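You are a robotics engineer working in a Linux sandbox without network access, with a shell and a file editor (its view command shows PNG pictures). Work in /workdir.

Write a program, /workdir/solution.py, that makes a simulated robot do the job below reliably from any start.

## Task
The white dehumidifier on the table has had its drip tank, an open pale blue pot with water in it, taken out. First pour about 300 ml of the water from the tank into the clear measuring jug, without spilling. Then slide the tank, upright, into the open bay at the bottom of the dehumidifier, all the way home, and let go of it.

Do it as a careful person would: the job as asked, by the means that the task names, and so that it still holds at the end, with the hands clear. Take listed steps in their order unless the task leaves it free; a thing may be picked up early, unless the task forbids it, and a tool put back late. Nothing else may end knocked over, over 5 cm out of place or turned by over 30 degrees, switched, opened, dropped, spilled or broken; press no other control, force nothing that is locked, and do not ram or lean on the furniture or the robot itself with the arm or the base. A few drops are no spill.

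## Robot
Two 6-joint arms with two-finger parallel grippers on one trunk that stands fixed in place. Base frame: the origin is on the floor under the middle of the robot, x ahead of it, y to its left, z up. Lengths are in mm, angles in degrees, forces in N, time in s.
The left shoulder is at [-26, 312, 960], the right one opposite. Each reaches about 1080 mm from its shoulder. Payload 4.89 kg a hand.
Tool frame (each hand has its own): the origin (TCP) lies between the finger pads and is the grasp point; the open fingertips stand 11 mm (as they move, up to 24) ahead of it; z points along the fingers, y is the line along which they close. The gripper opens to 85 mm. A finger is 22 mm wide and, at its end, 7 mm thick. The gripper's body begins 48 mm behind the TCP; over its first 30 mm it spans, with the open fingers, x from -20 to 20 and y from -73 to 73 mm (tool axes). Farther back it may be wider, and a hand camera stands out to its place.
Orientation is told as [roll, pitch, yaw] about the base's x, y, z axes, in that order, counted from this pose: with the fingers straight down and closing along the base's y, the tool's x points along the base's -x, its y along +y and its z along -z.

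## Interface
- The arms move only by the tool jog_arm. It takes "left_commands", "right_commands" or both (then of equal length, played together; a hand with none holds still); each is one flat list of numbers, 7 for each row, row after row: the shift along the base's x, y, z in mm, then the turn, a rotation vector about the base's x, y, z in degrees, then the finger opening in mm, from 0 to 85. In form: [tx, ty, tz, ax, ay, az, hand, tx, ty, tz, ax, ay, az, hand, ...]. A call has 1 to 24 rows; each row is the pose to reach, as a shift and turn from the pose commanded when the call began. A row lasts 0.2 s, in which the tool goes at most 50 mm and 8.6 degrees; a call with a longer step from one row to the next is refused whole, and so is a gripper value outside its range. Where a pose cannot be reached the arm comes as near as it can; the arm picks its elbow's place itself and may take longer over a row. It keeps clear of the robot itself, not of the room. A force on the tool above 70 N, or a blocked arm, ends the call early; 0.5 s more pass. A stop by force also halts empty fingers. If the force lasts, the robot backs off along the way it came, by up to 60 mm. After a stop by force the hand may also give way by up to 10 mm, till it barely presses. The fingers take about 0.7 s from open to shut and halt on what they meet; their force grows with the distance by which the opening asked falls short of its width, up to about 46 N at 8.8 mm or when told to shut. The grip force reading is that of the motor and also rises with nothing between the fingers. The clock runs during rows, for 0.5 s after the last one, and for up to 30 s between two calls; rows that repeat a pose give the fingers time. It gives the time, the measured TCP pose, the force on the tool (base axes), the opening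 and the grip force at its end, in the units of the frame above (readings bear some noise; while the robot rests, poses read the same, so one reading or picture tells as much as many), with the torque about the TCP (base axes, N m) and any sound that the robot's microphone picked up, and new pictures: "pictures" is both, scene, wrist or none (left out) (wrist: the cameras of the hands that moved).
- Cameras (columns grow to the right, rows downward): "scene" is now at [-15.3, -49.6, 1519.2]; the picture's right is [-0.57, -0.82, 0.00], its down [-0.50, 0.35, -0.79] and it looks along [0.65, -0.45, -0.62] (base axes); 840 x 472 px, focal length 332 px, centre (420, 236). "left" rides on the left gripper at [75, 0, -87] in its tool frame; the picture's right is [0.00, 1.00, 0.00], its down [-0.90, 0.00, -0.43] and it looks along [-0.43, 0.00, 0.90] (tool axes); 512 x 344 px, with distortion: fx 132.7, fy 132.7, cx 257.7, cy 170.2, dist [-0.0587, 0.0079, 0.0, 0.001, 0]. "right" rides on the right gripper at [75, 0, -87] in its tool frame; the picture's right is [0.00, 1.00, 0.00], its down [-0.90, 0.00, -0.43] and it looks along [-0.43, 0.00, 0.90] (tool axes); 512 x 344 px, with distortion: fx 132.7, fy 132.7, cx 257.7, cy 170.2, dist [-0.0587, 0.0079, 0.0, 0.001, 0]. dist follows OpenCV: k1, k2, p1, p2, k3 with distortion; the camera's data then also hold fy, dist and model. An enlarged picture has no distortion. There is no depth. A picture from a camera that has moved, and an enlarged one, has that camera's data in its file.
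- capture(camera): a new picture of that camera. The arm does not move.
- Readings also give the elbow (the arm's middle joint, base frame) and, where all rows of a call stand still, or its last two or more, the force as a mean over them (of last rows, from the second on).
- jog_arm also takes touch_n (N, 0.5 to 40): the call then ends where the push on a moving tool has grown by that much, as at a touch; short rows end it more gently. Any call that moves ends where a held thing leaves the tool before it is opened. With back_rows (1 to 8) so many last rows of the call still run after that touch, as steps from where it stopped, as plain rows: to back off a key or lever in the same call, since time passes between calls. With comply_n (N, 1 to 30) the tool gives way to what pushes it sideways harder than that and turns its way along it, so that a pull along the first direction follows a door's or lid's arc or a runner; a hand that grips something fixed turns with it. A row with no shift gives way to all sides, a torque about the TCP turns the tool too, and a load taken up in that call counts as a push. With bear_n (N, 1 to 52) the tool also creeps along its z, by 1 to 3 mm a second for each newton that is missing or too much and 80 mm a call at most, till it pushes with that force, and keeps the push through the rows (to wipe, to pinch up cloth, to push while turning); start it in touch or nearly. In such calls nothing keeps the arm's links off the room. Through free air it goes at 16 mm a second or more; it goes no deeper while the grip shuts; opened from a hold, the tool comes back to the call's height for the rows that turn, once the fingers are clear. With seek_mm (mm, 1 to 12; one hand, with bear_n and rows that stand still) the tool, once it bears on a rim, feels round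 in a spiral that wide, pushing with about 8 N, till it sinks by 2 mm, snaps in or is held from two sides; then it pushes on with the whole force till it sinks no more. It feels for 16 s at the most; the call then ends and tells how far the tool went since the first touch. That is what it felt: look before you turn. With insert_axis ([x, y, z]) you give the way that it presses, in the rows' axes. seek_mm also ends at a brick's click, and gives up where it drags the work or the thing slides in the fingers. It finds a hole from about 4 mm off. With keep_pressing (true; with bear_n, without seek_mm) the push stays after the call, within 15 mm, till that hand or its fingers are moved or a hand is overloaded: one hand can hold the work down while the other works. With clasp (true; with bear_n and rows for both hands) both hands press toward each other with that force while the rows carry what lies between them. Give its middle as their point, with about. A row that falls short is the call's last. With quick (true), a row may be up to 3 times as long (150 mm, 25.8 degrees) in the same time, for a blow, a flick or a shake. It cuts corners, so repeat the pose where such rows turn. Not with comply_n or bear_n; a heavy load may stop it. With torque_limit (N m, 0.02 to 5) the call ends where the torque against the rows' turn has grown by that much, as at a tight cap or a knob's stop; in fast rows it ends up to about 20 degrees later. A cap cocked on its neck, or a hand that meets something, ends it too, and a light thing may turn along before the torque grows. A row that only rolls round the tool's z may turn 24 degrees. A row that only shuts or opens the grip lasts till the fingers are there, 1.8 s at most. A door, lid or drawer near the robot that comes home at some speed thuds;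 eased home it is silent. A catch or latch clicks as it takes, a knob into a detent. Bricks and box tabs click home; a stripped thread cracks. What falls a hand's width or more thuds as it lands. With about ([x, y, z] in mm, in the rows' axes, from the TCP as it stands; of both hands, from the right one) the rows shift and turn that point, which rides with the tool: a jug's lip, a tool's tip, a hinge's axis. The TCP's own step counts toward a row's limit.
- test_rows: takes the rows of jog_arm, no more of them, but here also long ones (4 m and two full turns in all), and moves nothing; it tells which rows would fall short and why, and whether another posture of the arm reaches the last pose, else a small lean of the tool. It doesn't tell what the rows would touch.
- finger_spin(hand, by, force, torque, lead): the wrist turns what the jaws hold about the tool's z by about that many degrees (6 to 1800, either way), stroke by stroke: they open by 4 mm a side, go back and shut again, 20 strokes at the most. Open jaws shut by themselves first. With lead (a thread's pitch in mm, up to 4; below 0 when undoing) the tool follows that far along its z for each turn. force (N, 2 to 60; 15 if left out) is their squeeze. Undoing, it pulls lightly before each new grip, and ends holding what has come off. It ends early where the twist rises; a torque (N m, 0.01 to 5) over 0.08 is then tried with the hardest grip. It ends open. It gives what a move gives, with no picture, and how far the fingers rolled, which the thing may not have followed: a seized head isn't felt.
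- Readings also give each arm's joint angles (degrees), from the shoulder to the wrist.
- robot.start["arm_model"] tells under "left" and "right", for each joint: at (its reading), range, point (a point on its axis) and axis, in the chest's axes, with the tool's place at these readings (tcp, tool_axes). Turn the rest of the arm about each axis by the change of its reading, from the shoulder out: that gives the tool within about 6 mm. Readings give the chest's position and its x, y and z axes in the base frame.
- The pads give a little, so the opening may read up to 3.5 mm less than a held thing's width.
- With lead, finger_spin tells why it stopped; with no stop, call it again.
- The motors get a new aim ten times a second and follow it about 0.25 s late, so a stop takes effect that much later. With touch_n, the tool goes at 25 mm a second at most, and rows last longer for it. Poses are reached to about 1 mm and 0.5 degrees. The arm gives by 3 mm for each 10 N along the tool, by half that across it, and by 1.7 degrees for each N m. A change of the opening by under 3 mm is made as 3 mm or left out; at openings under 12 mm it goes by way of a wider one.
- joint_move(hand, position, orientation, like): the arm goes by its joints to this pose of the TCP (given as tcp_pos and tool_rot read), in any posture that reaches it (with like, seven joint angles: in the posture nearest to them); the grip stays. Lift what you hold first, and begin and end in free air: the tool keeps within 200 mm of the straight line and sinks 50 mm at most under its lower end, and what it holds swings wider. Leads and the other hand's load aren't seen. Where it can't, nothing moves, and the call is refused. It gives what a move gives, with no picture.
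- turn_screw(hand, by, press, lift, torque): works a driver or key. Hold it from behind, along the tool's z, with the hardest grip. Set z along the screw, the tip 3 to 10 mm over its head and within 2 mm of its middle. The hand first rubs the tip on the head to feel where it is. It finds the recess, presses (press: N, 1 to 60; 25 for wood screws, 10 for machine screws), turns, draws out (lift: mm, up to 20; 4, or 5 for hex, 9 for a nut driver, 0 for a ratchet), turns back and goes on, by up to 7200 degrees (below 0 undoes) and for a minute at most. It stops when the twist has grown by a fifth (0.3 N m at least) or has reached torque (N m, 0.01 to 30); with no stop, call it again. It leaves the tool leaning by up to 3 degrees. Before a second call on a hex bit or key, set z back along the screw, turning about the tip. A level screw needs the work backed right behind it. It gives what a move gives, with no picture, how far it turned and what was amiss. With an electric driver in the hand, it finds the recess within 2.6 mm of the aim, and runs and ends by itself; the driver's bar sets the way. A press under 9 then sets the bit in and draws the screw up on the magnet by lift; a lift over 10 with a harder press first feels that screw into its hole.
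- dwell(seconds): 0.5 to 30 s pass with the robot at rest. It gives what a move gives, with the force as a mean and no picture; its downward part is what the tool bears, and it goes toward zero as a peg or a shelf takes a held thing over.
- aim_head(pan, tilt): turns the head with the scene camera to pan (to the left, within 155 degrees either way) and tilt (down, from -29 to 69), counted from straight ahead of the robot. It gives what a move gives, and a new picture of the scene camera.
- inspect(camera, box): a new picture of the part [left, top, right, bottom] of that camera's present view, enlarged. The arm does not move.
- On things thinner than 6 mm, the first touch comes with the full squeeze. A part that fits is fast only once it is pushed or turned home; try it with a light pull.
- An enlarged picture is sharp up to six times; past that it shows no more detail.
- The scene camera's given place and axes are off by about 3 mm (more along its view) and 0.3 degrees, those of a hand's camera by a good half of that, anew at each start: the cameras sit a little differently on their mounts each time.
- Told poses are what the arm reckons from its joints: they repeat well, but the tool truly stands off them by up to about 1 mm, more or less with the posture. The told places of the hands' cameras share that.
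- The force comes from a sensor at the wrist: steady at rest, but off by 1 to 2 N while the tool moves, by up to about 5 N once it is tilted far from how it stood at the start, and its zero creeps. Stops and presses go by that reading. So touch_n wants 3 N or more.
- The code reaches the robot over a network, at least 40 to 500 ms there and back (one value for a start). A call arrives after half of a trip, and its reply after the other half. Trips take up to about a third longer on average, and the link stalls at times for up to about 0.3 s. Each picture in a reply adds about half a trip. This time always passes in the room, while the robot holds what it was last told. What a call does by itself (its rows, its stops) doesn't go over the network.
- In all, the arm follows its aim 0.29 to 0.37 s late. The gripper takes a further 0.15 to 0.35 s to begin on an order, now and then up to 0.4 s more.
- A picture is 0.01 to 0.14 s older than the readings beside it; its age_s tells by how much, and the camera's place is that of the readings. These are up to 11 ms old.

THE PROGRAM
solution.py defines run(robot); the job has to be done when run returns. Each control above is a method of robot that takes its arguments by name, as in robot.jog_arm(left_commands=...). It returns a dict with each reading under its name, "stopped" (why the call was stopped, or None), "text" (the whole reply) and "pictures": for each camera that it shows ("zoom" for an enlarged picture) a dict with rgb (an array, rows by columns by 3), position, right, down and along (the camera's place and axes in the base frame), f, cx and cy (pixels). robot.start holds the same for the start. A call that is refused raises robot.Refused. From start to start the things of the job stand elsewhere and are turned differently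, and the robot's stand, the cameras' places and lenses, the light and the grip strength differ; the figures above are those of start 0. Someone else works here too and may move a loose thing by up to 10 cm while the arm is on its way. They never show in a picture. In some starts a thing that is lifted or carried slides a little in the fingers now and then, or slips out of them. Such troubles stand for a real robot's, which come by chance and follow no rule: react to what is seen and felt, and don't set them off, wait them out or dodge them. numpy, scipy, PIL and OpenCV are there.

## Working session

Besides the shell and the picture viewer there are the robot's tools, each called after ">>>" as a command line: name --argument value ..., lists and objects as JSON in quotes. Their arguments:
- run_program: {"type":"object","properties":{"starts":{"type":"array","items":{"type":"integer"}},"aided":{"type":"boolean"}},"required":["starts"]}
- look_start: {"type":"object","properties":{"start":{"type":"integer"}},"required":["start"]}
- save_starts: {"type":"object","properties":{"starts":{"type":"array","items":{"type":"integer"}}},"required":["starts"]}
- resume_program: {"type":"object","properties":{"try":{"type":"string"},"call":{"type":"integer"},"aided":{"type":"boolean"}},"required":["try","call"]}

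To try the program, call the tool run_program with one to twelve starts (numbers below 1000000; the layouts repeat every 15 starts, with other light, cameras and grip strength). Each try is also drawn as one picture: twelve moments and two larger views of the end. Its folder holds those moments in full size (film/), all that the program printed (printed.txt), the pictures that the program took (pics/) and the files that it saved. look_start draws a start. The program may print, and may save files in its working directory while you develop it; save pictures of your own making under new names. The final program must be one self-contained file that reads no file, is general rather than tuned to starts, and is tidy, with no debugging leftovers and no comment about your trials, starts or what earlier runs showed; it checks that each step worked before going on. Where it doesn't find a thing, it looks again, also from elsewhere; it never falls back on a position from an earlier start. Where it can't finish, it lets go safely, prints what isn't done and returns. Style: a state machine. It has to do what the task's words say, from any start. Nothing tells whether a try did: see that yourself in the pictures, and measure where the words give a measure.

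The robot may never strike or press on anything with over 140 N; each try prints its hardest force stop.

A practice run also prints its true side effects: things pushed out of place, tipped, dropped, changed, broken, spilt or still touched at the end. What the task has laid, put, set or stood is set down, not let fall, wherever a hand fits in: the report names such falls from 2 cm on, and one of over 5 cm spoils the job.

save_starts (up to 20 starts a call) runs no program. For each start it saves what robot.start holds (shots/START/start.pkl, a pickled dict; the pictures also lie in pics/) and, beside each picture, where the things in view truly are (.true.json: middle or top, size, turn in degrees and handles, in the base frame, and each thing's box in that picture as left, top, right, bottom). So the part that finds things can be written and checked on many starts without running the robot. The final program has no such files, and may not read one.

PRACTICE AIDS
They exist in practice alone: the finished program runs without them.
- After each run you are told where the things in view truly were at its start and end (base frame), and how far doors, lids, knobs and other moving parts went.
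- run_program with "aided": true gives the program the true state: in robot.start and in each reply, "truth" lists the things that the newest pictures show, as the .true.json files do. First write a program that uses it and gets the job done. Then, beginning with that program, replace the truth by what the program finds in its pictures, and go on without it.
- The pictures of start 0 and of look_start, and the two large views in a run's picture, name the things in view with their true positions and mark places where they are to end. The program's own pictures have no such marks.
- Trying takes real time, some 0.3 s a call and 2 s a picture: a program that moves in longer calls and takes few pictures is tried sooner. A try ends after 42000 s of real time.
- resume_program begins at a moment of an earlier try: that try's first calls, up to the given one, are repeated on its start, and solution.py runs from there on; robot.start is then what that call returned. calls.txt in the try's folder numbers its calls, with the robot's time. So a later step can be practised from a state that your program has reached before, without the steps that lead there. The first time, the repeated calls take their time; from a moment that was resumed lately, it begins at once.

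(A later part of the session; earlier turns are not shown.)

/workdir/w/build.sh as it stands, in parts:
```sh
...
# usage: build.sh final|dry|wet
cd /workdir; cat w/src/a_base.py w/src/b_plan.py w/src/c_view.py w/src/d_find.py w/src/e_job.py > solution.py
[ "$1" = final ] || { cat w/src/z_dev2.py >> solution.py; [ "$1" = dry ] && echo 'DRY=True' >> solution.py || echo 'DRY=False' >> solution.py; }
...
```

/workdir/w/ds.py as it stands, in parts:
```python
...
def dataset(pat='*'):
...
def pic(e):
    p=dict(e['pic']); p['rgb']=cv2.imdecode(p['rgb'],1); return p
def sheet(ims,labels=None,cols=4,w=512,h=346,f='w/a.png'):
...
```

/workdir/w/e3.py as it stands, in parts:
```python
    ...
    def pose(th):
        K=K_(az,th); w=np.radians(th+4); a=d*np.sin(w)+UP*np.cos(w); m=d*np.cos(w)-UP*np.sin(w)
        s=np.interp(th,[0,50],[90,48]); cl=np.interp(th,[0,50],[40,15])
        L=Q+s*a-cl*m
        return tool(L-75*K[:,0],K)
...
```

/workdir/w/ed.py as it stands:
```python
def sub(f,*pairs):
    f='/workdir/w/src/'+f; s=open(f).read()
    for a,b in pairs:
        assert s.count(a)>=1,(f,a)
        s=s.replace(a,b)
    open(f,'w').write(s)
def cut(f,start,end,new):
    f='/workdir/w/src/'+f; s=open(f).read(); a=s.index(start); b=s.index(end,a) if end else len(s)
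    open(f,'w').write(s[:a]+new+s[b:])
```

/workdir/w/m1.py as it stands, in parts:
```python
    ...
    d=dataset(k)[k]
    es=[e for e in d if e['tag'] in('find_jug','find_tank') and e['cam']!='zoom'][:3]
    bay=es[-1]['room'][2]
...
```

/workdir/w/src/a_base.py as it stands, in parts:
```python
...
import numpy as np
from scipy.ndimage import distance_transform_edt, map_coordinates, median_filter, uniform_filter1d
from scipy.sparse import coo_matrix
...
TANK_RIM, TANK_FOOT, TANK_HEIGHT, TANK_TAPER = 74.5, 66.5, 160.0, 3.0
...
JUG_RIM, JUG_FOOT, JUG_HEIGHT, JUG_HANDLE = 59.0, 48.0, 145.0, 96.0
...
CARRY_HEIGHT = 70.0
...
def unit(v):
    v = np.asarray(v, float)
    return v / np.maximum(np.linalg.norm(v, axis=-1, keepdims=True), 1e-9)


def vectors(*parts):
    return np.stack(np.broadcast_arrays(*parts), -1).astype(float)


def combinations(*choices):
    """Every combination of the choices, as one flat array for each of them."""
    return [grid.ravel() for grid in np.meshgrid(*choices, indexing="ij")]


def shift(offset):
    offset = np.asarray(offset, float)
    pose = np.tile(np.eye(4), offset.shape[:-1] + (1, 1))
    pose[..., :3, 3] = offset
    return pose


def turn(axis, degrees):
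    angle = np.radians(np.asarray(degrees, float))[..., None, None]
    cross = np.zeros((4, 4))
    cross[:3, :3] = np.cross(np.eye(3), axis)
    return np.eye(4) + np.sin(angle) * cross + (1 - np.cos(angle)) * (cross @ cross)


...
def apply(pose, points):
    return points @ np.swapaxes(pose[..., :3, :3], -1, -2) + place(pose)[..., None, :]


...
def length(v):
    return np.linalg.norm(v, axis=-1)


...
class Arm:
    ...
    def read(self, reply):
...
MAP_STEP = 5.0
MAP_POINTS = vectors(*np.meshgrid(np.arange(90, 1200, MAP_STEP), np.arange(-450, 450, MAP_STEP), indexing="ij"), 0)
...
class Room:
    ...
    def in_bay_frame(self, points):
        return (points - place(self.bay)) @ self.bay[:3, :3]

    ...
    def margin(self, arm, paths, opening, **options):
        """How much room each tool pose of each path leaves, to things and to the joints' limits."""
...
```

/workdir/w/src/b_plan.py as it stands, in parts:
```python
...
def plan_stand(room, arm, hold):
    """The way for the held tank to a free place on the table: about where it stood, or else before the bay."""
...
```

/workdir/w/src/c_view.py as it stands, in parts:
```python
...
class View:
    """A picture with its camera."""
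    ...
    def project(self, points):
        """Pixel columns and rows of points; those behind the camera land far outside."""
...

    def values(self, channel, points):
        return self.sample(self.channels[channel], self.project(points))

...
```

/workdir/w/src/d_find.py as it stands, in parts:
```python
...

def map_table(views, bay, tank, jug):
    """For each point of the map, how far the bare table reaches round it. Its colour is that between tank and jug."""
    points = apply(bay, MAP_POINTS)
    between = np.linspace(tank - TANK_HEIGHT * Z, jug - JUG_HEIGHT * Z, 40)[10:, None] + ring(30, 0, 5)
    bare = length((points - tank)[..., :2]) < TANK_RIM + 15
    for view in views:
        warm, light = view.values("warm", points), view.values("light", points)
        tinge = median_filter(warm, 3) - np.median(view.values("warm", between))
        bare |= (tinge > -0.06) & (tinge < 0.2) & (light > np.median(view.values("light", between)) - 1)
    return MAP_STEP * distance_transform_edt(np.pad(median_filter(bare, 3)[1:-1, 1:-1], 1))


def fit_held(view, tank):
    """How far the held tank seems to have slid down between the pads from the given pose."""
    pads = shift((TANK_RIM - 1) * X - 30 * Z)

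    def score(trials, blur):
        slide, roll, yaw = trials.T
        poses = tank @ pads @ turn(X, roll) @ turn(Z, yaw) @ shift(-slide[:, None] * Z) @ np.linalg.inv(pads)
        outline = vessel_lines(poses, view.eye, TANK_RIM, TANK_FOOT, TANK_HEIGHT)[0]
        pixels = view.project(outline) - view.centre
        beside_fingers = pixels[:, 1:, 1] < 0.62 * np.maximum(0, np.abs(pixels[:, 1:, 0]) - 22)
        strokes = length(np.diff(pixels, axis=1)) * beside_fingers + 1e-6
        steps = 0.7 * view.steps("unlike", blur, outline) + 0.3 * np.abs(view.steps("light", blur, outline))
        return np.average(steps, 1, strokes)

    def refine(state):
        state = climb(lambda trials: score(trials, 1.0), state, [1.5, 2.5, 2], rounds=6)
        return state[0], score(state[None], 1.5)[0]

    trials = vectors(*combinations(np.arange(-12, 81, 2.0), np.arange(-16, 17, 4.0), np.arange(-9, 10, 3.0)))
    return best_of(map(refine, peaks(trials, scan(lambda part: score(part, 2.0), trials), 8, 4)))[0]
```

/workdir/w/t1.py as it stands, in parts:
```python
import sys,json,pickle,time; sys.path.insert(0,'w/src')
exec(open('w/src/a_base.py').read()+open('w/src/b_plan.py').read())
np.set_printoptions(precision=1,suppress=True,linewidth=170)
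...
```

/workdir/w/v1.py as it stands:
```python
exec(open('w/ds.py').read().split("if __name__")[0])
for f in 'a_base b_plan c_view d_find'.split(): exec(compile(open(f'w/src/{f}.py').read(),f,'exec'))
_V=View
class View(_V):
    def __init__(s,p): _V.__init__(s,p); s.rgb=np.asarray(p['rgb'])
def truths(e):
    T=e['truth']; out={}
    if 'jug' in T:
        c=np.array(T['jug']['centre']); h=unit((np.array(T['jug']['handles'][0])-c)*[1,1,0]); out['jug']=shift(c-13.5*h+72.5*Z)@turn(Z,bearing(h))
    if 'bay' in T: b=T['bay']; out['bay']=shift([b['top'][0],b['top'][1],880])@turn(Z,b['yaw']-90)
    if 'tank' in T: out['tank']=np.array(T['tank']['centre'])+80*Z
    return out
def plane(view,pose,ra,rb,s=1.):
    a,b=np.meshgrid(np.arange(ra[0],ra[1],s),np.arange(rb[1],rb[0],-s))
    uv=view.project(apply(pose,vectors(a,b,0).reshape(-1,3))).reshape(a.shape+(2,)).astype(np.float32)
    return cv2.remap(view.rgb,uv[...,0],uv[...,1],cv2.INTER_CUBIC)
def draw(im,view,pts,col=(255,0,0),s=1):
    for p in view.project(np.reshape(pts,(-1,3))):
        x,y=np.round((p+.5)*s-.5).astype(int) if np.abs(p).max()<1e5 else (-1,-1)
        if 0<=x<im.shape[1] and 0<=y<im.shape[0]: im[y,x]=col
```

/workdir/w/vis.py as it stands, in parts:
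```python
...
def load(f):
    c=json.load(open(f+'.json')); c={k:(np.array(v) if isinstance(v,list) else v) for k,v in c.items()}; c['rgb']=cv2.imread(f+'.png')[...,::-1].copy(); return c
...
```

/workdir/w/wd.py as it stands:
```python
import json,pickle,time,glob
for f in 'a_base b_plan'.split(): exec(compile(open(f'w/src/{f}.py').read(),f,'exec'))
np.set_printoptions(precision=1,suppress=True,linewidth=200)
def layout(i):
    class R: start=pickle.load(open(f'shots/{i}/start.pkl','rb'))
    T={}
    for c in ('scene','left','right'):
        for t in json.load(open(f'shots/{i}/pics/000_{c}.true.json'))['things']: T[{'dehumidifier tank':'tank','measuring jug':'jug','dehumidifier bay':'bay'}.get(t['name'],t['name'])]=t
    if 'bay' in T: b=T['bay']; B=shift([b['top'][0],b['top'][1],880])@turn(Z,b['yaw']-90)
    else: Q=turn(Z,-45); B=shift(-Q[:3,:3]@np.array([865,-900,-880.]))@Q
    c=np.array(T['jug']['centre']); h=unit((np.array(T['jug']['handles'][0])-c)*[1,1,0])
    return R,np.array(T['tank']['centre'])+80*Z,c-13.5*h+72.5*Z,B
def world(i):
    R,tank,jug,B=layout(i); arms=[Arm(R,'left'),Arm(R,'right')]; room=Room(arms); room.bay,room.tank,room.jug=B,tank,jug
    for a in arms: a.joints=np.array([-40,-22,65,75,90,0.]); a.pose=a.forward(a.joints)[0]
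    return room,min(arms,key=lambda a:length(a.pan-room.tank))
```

View /workdir/w/a.png

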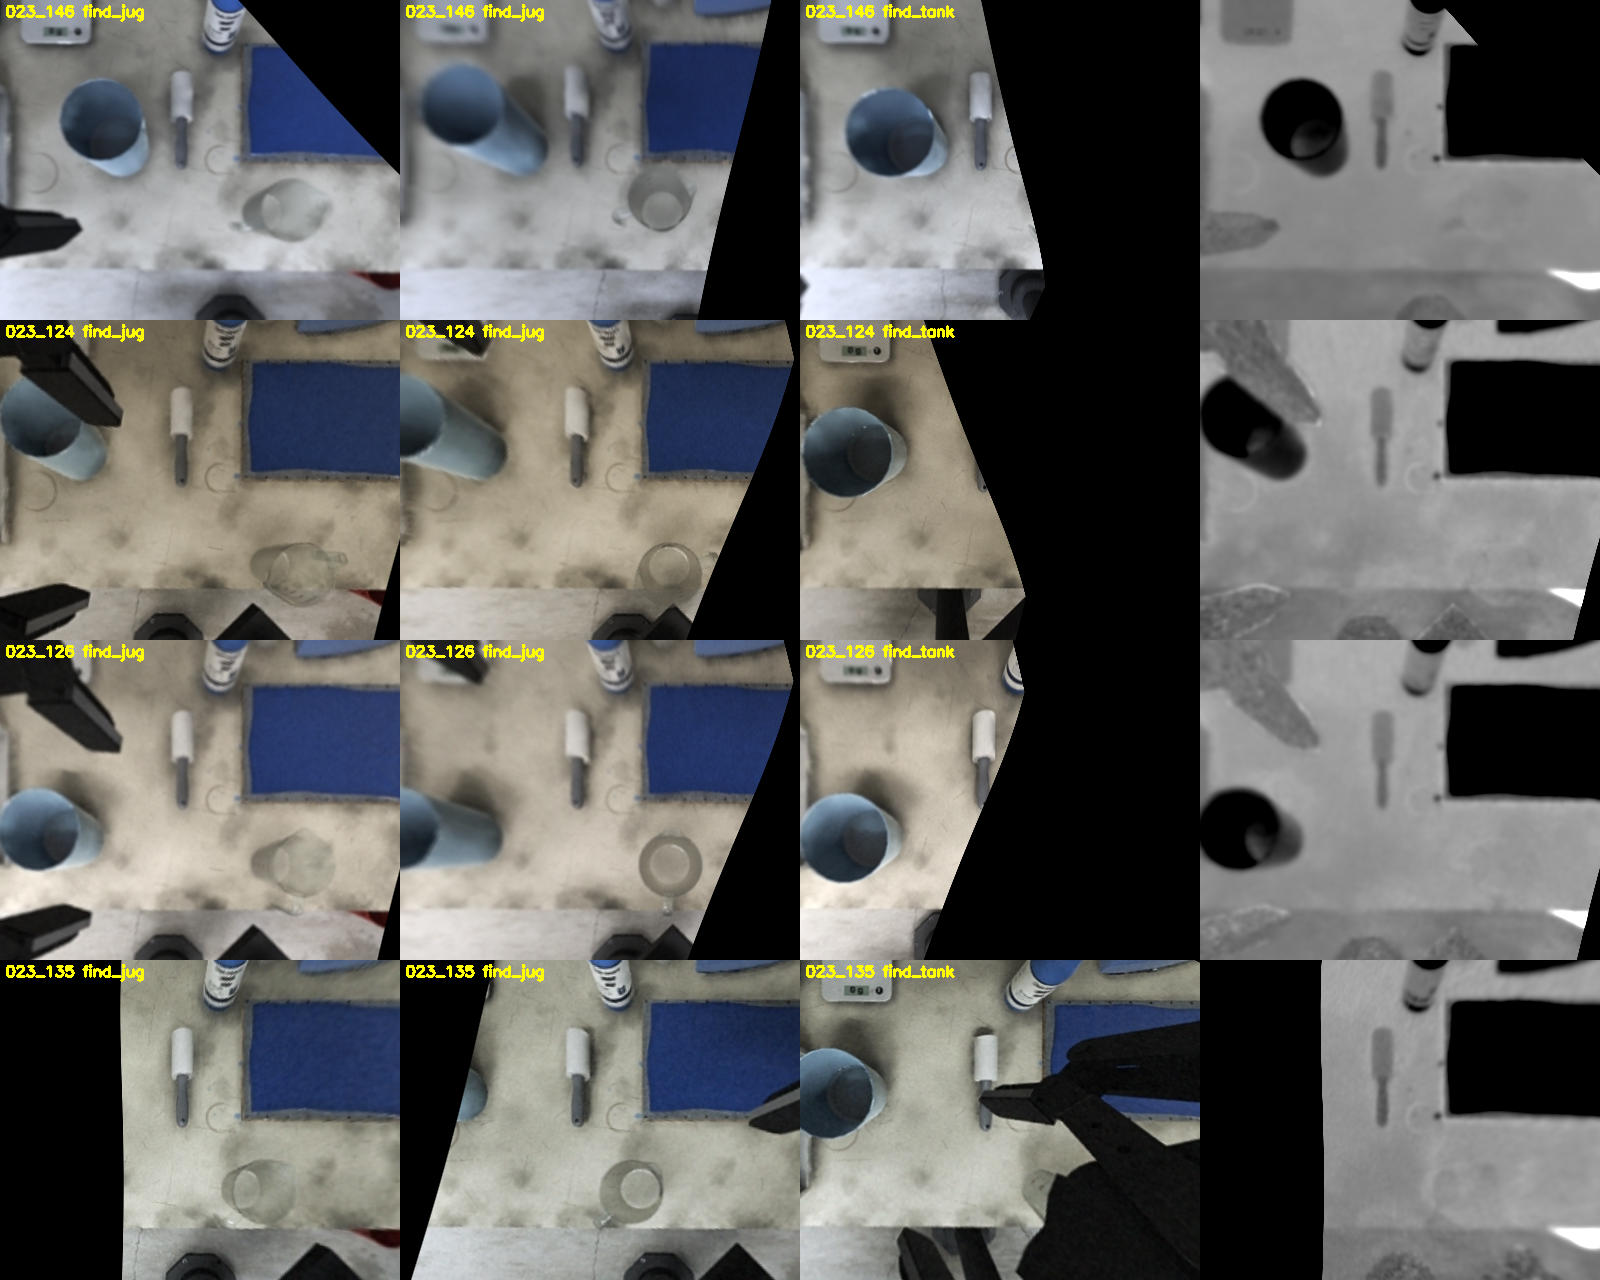

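```bash
cd /workdir && cat > w/t.py <<'E'
exec(open('w/ed.py').read())
cut('d_find.py','def map_table(','def fit_held(','''def map_table(view, points, tank):
    """Which points of the table's plane are in plain view, and which of them are bare: things look bluer than it."""
    shadows = tank[:2] + (tank - view.eye)[:2] * np.linspace(0, TANK_HEIGHT / (view.eye - tank)[2], 8)[:, None]
    widths = (TANK_RIM + 12) * np.linspace(1, 1 + TANK_HEIGHT / (view.eye - tank)[2], 8)
    seen = view.shows(points) & (length(points - view.eye) < 750)
    seen &= np.all(length(points[..., None, :2] - shadows) > widths, -1)
    warm = grey_opening(median_filter(view.values("warm", points), 3), 5)
    tinge = warm - np.percentile(warm[seen], 70)
    return seen, (maximum_filter(np.where(seen, warm, -9), 7) - warm < 0.05) & (np.abs(tinge) < 0.16)


''')
sub('c_view.py',('''    def values(self''','''    def shows(self, points):
        """Whether points lie in a wide picture of a hand's camera, clear of the fingers at its bottom."""
        across, down = np.moveaxis(self.project(points) - self.centre, -1, 0)
        inside = (np.abs(across) < self.size[0] / 2 - 8) & (np.abs(down) < self.size[1] / 2 - 8)
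        return inside & (down < 0.62 * np.maximum(0, np.abs(across) - 22))

    def values(self'''))
sub('a_base.py',('distance_transform_edt, map_coordinates, median_filter, uniform_filter1d','distance_transform_edt, grey_opening, map_coordinates, maximum_filter, median_filter, uniform_filter1d'))
E
python3 w/t.py; cat > w/m2.py <<'E'
exec(open('w/v1.py').read())
ims=[];L=[]
for k,d in dataset(sys.argv[1]).items():
    es=[e for e in d if e['tag'] in('find_jug','find_tank') and e['cam']!='zoom']
    n=[e['tag'] for e in es].index('find_tank') if any(e['tag']=='find_tank' for e in es) else -1
    if n<0: print('none',k); continue
    es=es[:n+1]
    tank,jug,bay=es[-1]['room']; P=apply(bay,MAP_POINTS); bare=np.zeros(P.shape[:2],bool); ever=bare.copy()
    for e in es:
        seen,b=map_table(View(pic(e)),P,tank); bare[seen]=b[seen]; ever|=seen
    bare|=length((P-tank)[...,:2])<TANK_RIM+25
    M=MAP_STEP*distance_transform_edt(np.pad(bare[1:-1,1:-1],1))
    im=np.dstack([np.clip(M*2+60*(M>0),0,255).astype(np.uint8)]*3); im[M>75]=(0,200,0); im[~bare&ever]=(255,0,0)
    ims.append(im.transpose(1,0,2)[::-1]); L.append(k+f' {len(es)}')
sheet(ims,L,cols=7,w=250,h=203)
E
python3 w/m2.py '02[0-3]*'
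```

```text
(no output)
```

View /workdir/w/a.png

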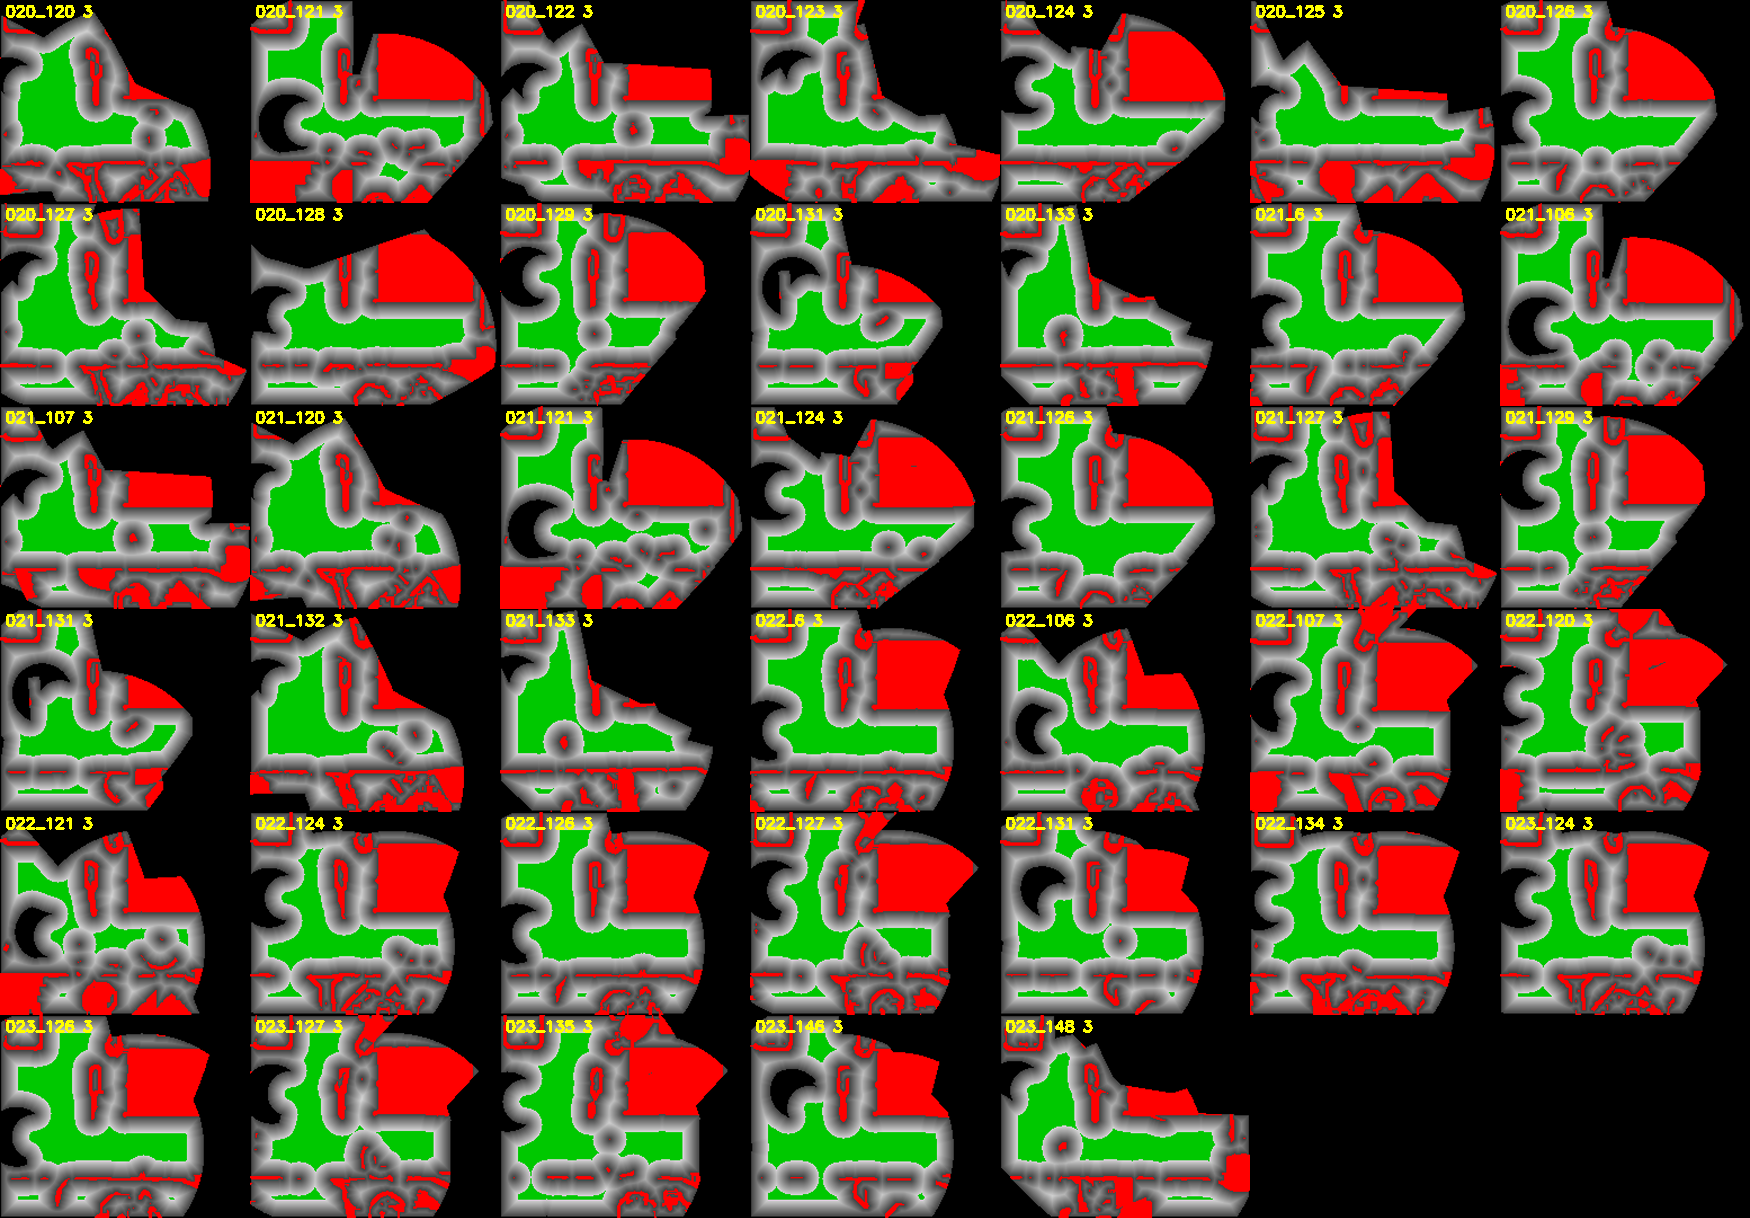

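```bash
cd /workdir && cat > w/t.py <<'E'
exec(open('w/ed.py').read())
cut('d_find.py','def map_table(','def fit_held(','''def map_table(view, points, vessels):
    """Votes for where the table is bare, and against where the edge of something bluer than it shows.

    The vessels, each a rim and a radius, hide some of the table; that part gets the benefit of the doubt.
    """
    sight = unit(view.eye - points)
    rays = points[..., None, :] + (sight / sight[..., 2:])[..., None, :] * np.linspace(0, TANK_HEIGHT, 9)[:, None]
    hidden = np.any([length((rays - rim)[..., :2]).min(-1) < radius + 12 for rim, radius in vessels], 0)
    shown = view.shows(points) & (length(points - view.eye) < 850)
    warm = grey_opening(median_filter(view.values("warm", points), 3), 5)
    bare = maximum_filter(np.where(shown & ~hidden, warm, -9), 7) - warm < 0.05
    bare &= np.abs(warm - np.percentile(warm[shown], 70)) < 0.16
    covered = ~bare & shown & ~hidden
    return shown * np.select([hidden, covered & (uniform_filter(covered * 49.0, 7) > 6)], [0.1, -3], 1)


''')
sub('a_base.py',('distance_transform_edt, grey_opening, map_coordinates, maximum_filter, median_filter, uniform_filter1d','(distance_transform_edt, grey_opening, map_coordinates, maximum_filter, median_filter,\n                           uniform_filter, uniform_filter1d)'))
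E
python3 w/t.py; cat > w/m2.py <<'E'
exec(open('w/v1.py').read())
ims=[];L=[];maps={}
for k,d in dataset(sys.argv[1]).items():
    es=[e for e in d if e['tag'] in('find_jug','find_tank') and e['cam']!='zoom']
    n=[e['tag'] for e in es].index('find_tank') if any(e['tag']=='find_tank' for e in es) else -1
    if n<0: print('none',k); continue
    es=es[:n+1]
    tank,jug,bay=es[-1]['room']; P=apply(bay,MAP_POINTS)
    V=sum(map_table(View(pic(e)),P,[(tank,TANK_RIM),(jug,JUG_RIM)]) for e in es); maps[int(k.split('_')[1])%15]=V
    M=MAP_STEP*distance_transform_edt(np.pad(V[1:-1,1:-1]>0,1))
    im=np.dstack([np.clip(M*2+60*(M>0),0,255).astype(np.uint8)]*3); im[M>75]=(0,200,0); im[V<0]=(255,0,0)
    ims.append(im.transpose(1,0,2)[::-1]); L.append(k+f' {len(es)}')
sheet(ims,L,cols=9,w=200,h=163); pickle.dump(maps,open('w/maps.pkl','wb')); print(sorted(maps))
E
python3 w/m2.py '0[12]*'
```

```text
none 017_0
none 018_1
none 018_2
none 018_3
none 018_4
none 018_5
none 018_6
none 018_7
none 018_8
none 018_9
none 018_11
none 018_13
none 018_14
[0, 1, 2, 3, 4, 5, 6, 7, 8, 9, 10, 11, 12, 13, 14]
```

View /workdir/w/a.png

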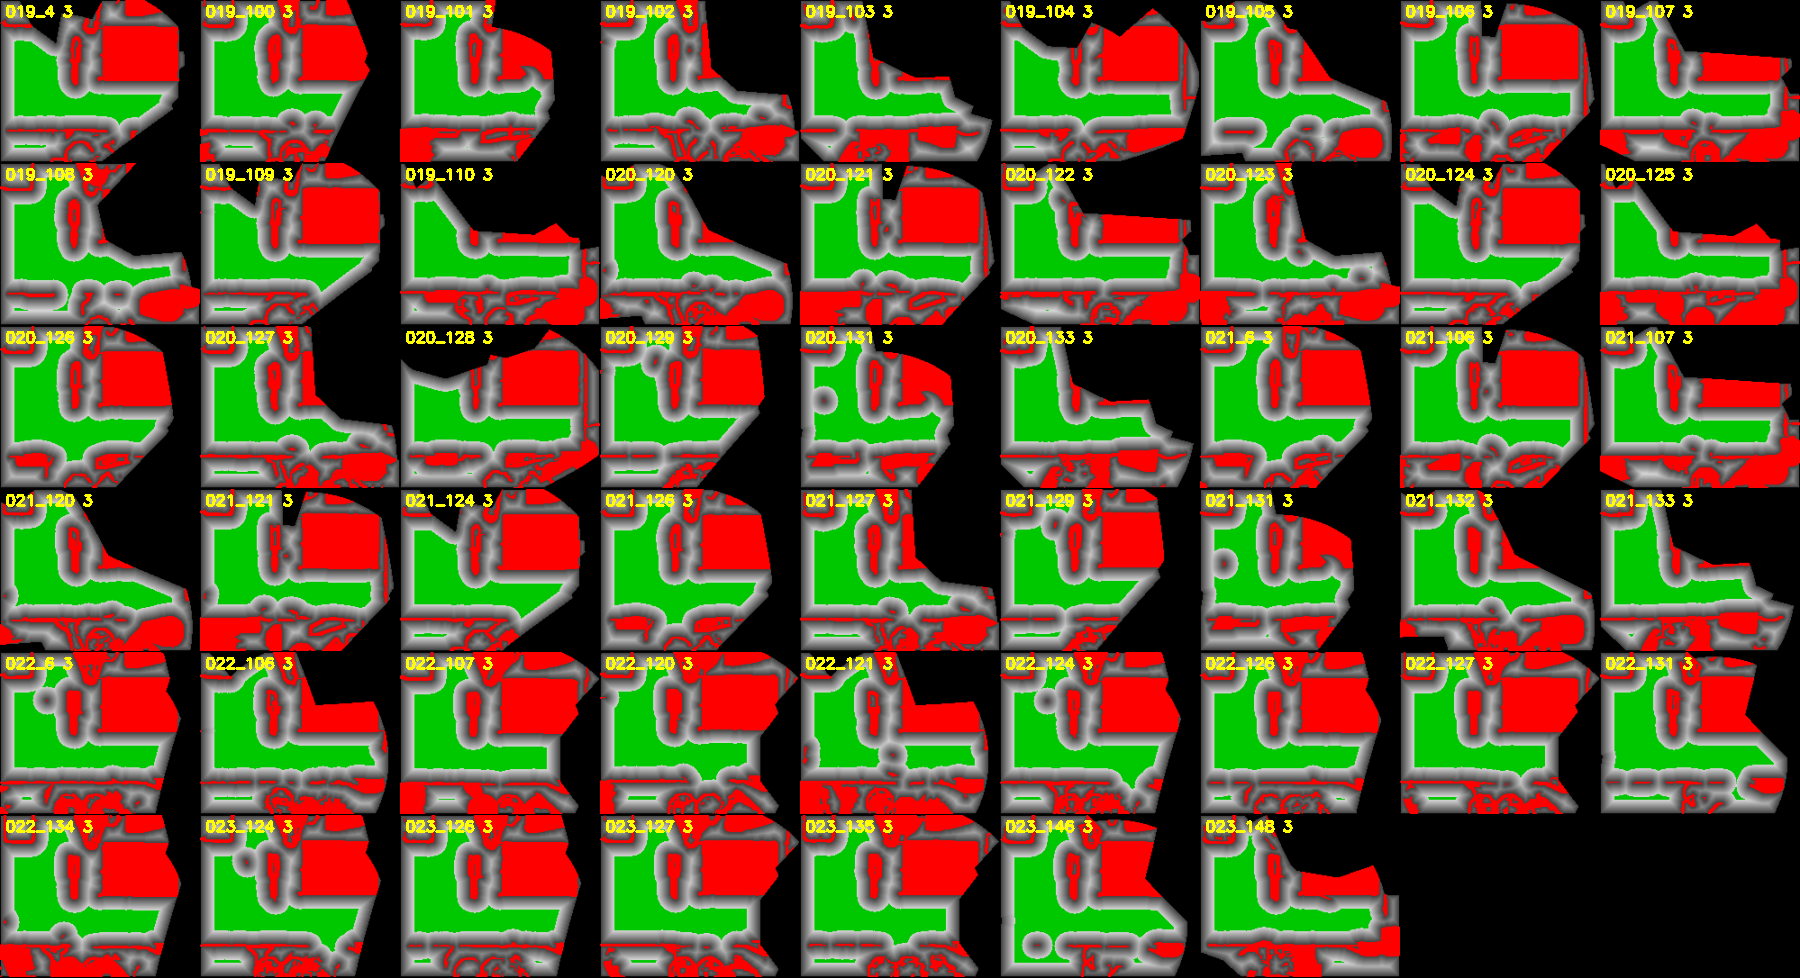

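```bash
cd /workdir && cat > w/t.py <<'E'
exec(open('w/wd.py').read())
d=pickle.load(open('data/023_146.pkl','rb')); e=d[-1]
room,arm=world(11); room.tank,room.jug,room.bay=e['room']
for a in room.arms: a.joints,a.opening,a.pose=e['joints'][a.name]
print(arm.name,arm.joints,room.in_bay_frame(room.jug))
for slide in (0,20,33):
    hold=shift(slide*Z)@e['hold']
    out, aside, spin = combinations(np.arange(180, 1200, 30.0), np.arange(-360, 361, 30.0), np.arange(0, 360, 10.0))
    grid = room.bay @ shift(vectors(out, aside, CARRY_HEIGHT + TANK_HEIGHT)) @ turn(Z, spin)
    m = room.margin(arm, (grid @ hold)[:, None], 0, hold=hold)[:, 0].reshape(34,25,36)
    print(slide, room.margin(arm,arm.pose[None,None],0,hold=hold))
    if slide!=20:
      for row in (m>8).sum(2).T[::-1][4:]: print(''.join(f'{v:3d}' for v in row))
    try: print(len(plan_stand(room,arm,hold)))
    except Trouble as t: print(t)
E
python3 w/t.py; tail -5 runs/023_start146/printed.txt
```

```text
left [33.5 32.7 53.6 86.2 92.9  3.7] [ 705.2 -126.9  145. ]
0 [[16.7]]
  0  0  0  0  0  0  0  0  0  0  0  0  0  0  0  0  0  0  0  0  0  0  0  0  0  0  0  0  0  0  0  0  0  0
  0  0  0  0  0  0  0  0  0  0  0  0  0  0  0  0  0  0  0  0  0  0  0  0  0  0  0  0  0  0  0  0  0  0
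  0  0  0  0  0  0  0  0  0  0  0  0  0  0  0  0  0  0  0  0  0  0  0  0  0  0  0  0  0  0  0  0  0  0
  0  0  0  0  0  0  0  0  0  0  0  0  0  0  0  0  0  0  0  0  0  0  0  0  0  0  0  0  0  0  0  0  0  0
  0  0  0  0  3  4  6  6  6  5  6  6  4  3  0  0  0  0  0  0  0  0  0  0  0  0  0  0  0  0  0  0  0  0
  0  0  4  6  8 10 10 11 11 11 11 11 10 10  9  8  6  4  0  0  0  0  0  0  0  0  0  0  0  0  0  0  0  0
  0  3  6  8 10 13 15 15 14 14 14 15 14 14 13 13 12 10  9  7  4  0  0  0  0  0  0  0  0  0  0  0  0  0
  0  7 10 11 13 16 17 18 17 17 17 18 17 16 15  0  0  0  0  0  0  8  6  0  0  0  0  0  0  0  0  0  0  0
  4 11 14 16 17 18 22 22 22 21 22 22 21 20  0  0  0  0  0  0  0  0 10  8  5  0  0  0  0  0  0  0  0  0
  7 13 16 20 20 20 26 28 28 27 28 26 26  0  0  0  0  0  0  0  0  0  0 13 10  7  2  0  0  0  0  0  0  0
  8 13 19 25 27 31 34 34 34 34 34 34  0  0  0  0  0  0  0  0  0  0  0  0 13 12  8  5  0  0  0  0  0  0
 11 14 19 27 29 34 34 34 34 34 34 34  0  0  0  0  0  0  0  0  0  0  0  0 15 14 12 10  6  0  0  0  0  0
 13 16 19 29 34 34 34 34 34 34 34 34  0  0  0  0  0  0  0  0  0  0  0  0 18 16 15 13 11  7  0  0  0  0
 18 21 27 34 34 34 34 34 34 34 34 34  0  0  0  0  0  0  0  0  0  0  0  0 22 19 17 15 13 11  7  0  0  0
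 22 24 29 34 34 34 34 34 34 34 34 34  0  0  0  0  0  0  0  0  0  0  0  0 27 23 21 17 14 14 10  7  0  0
 22 24 31 34 34 34 34 34 34 34 34 34 34  0  0  0  0  0  0  0  0  0  0 34 34 27 23 20 18 15 14 11  7  0
 23 28 34 34 34 34 34 34 34 34 34 34 34  0  0  0  0  0  0  0  0  0  0 34 34 34 29 24 20 17 15 13 10  5
 27 34 34 34 34 34 34 34 34 34 34 34 34 34  0  0  0  0  0  0  0  0 34 34 34 34 34 28 24 20 17 14 12  8
  0  0  0  0  0  0  0  0  0  0  0  0  0  0  0  0  0  0  0  0  0  0  0  0  0  0  0  0  0  0  0  0  0  0
  0  0  0  0  0  0  0  0  0  0  0  0  0  0  0  0  0  0  0  0  0  0  0  0  0  0  0  0  0  0  0  0  0  0
  0  0  0  0  0  0  0  0  0  0  0  0  0  0  0  0  0  0  0  0  0  0  0  0  0  0  0  0  0  0  0  0  0  0
28
20 [[16.7]]
found no free path for the tank
33 [[16.7]]
  0  0  0  0  0  0  0  0  0  0  0  0  0  0  0  0  0  0  0  0  0  0  0  0  0  0  0  0  0  0  0  0  0  0
  0  0  0  0  0  0  0  0  0  0  0  0  0  0  0  0  0  0  0  0  0  0  0  0  0  0  0  0  0  0  0  0  0  0
  0  0  0  0  0  0  0  0  0  0  0  0  0  0  0  0  0  0  0  0  0  0  0  0  0  0  0  0  0  0  0  0  0  0
  0  0  0  0  0  0  0  0  0  0  0  0  0  0  0  0  0  0  0  0  0  0  0  0  0  0  0  0  0  0  0  0  0  0
  0  0  0  0  0  0  0  0  0  0  0  0  0  0  0  0  0  0  0  0  0  0  0  0  0  0  0  0  0  0  0  0  0  0
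  0  0  1  4  7  7  8  8  9  9  8  8  8  7  5  4  0  0  0  0  0  0  0  0  0  0  0  0  0  0  0  0  0  0
  0  1  5  7  9 11 12 13 13 13 13 12 12 12 11 10  9  8  5  1  0  0  0  0  0  0  0  0  0  0  0  0  0  0
  0  6  9 10 12 14 14 15 15 15 15 14 15 15 14  0  0  0  0  0  0  4  0  0  0  0  0  0  0  0  0  0  0  0
  4 10 13 15 15 16 18 19 19 19 19 18 18 17  0  0  0  0  0  0  0  0  8  4  0  0  0  0  0  0  0  0  0  0
  7 12 15 18 18 19 24 24 24 24 24 24 23  0  0  0  0  0  0  0  0  0  0  9  7  2  0  0  0  0  0  0  0  0
  8 13 17 22 22 26 31 34 34 34 34 32  0  0  0  0  0  0  0  0  0  0  0  0 11  9  6  0  0  0  0  0  0  0
 11 14 19 27 29 34 34 34 34 34 34 34  0  0  0  0  0  0  0  0  0  0  0  0 14 12 10  7  0  0  0  0  0  0
 13 16 19 29 34 34 34 34 34 34 34 34  0  0  0  0  0  0  0  0  0  0  0  0 16 15 13 11  7  0  0  0  0  0
 18 21 27 34 34 34 34 34 34 34 34 34  0  0  0  0  0  0  0  0  0  0  0  0 20 17 15 13 11  8  2  0  0  0
 22 24 29 34 34 34 34 34 34 34 34 34  0  0  0  0  0  0  0  0  0  0  0  0 23 20 17 15 13 12  8  0  0  0
 22 24 31 34 34 34 34 34 34 34 34 34 34  0  0  0  0  0  0  0  0  0  0 34 29 25 21 18 16 14 11  7  0  0
 23 27 34 34 34 34 34 34 34 34 34 34 34  0  0  0  0  0  0  0  0  0  0 34 34 30 24 21 18 15 14 11  7  0
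 27 34 34 34 34 34 34 34 34 34 34 34 34 34  0  0  0  0  0  0  0  0 34 34 34 34 30 24 21 17 15 13 10  6
  0  0  0  0  0  0  0  0  0  0  0  0  0  0  0  0  0  0  0  0  0  0  0  0  0  0  0  0  0  0  0  0  0  0
  0  0  0  0  0  0  0  0  0  0  0  0  0  0  0  0  0  0  0  0  0  0  0  0  0  0  0  0  0  0  0  0  0  0
  0  0  0  0  0  0  0  0  0  0  0  0  0  0  0  0  0  0  0  0  0  0  0  0  0  0  0  0  0  0  0  0  0  0
found no free path for the tank
c81 t189 give_up
give_up: found no free path for the tank
The jug holds about 225 ml.
Not done: pouring 300 ml into the jug.
Not done: sliding the tank home.
```

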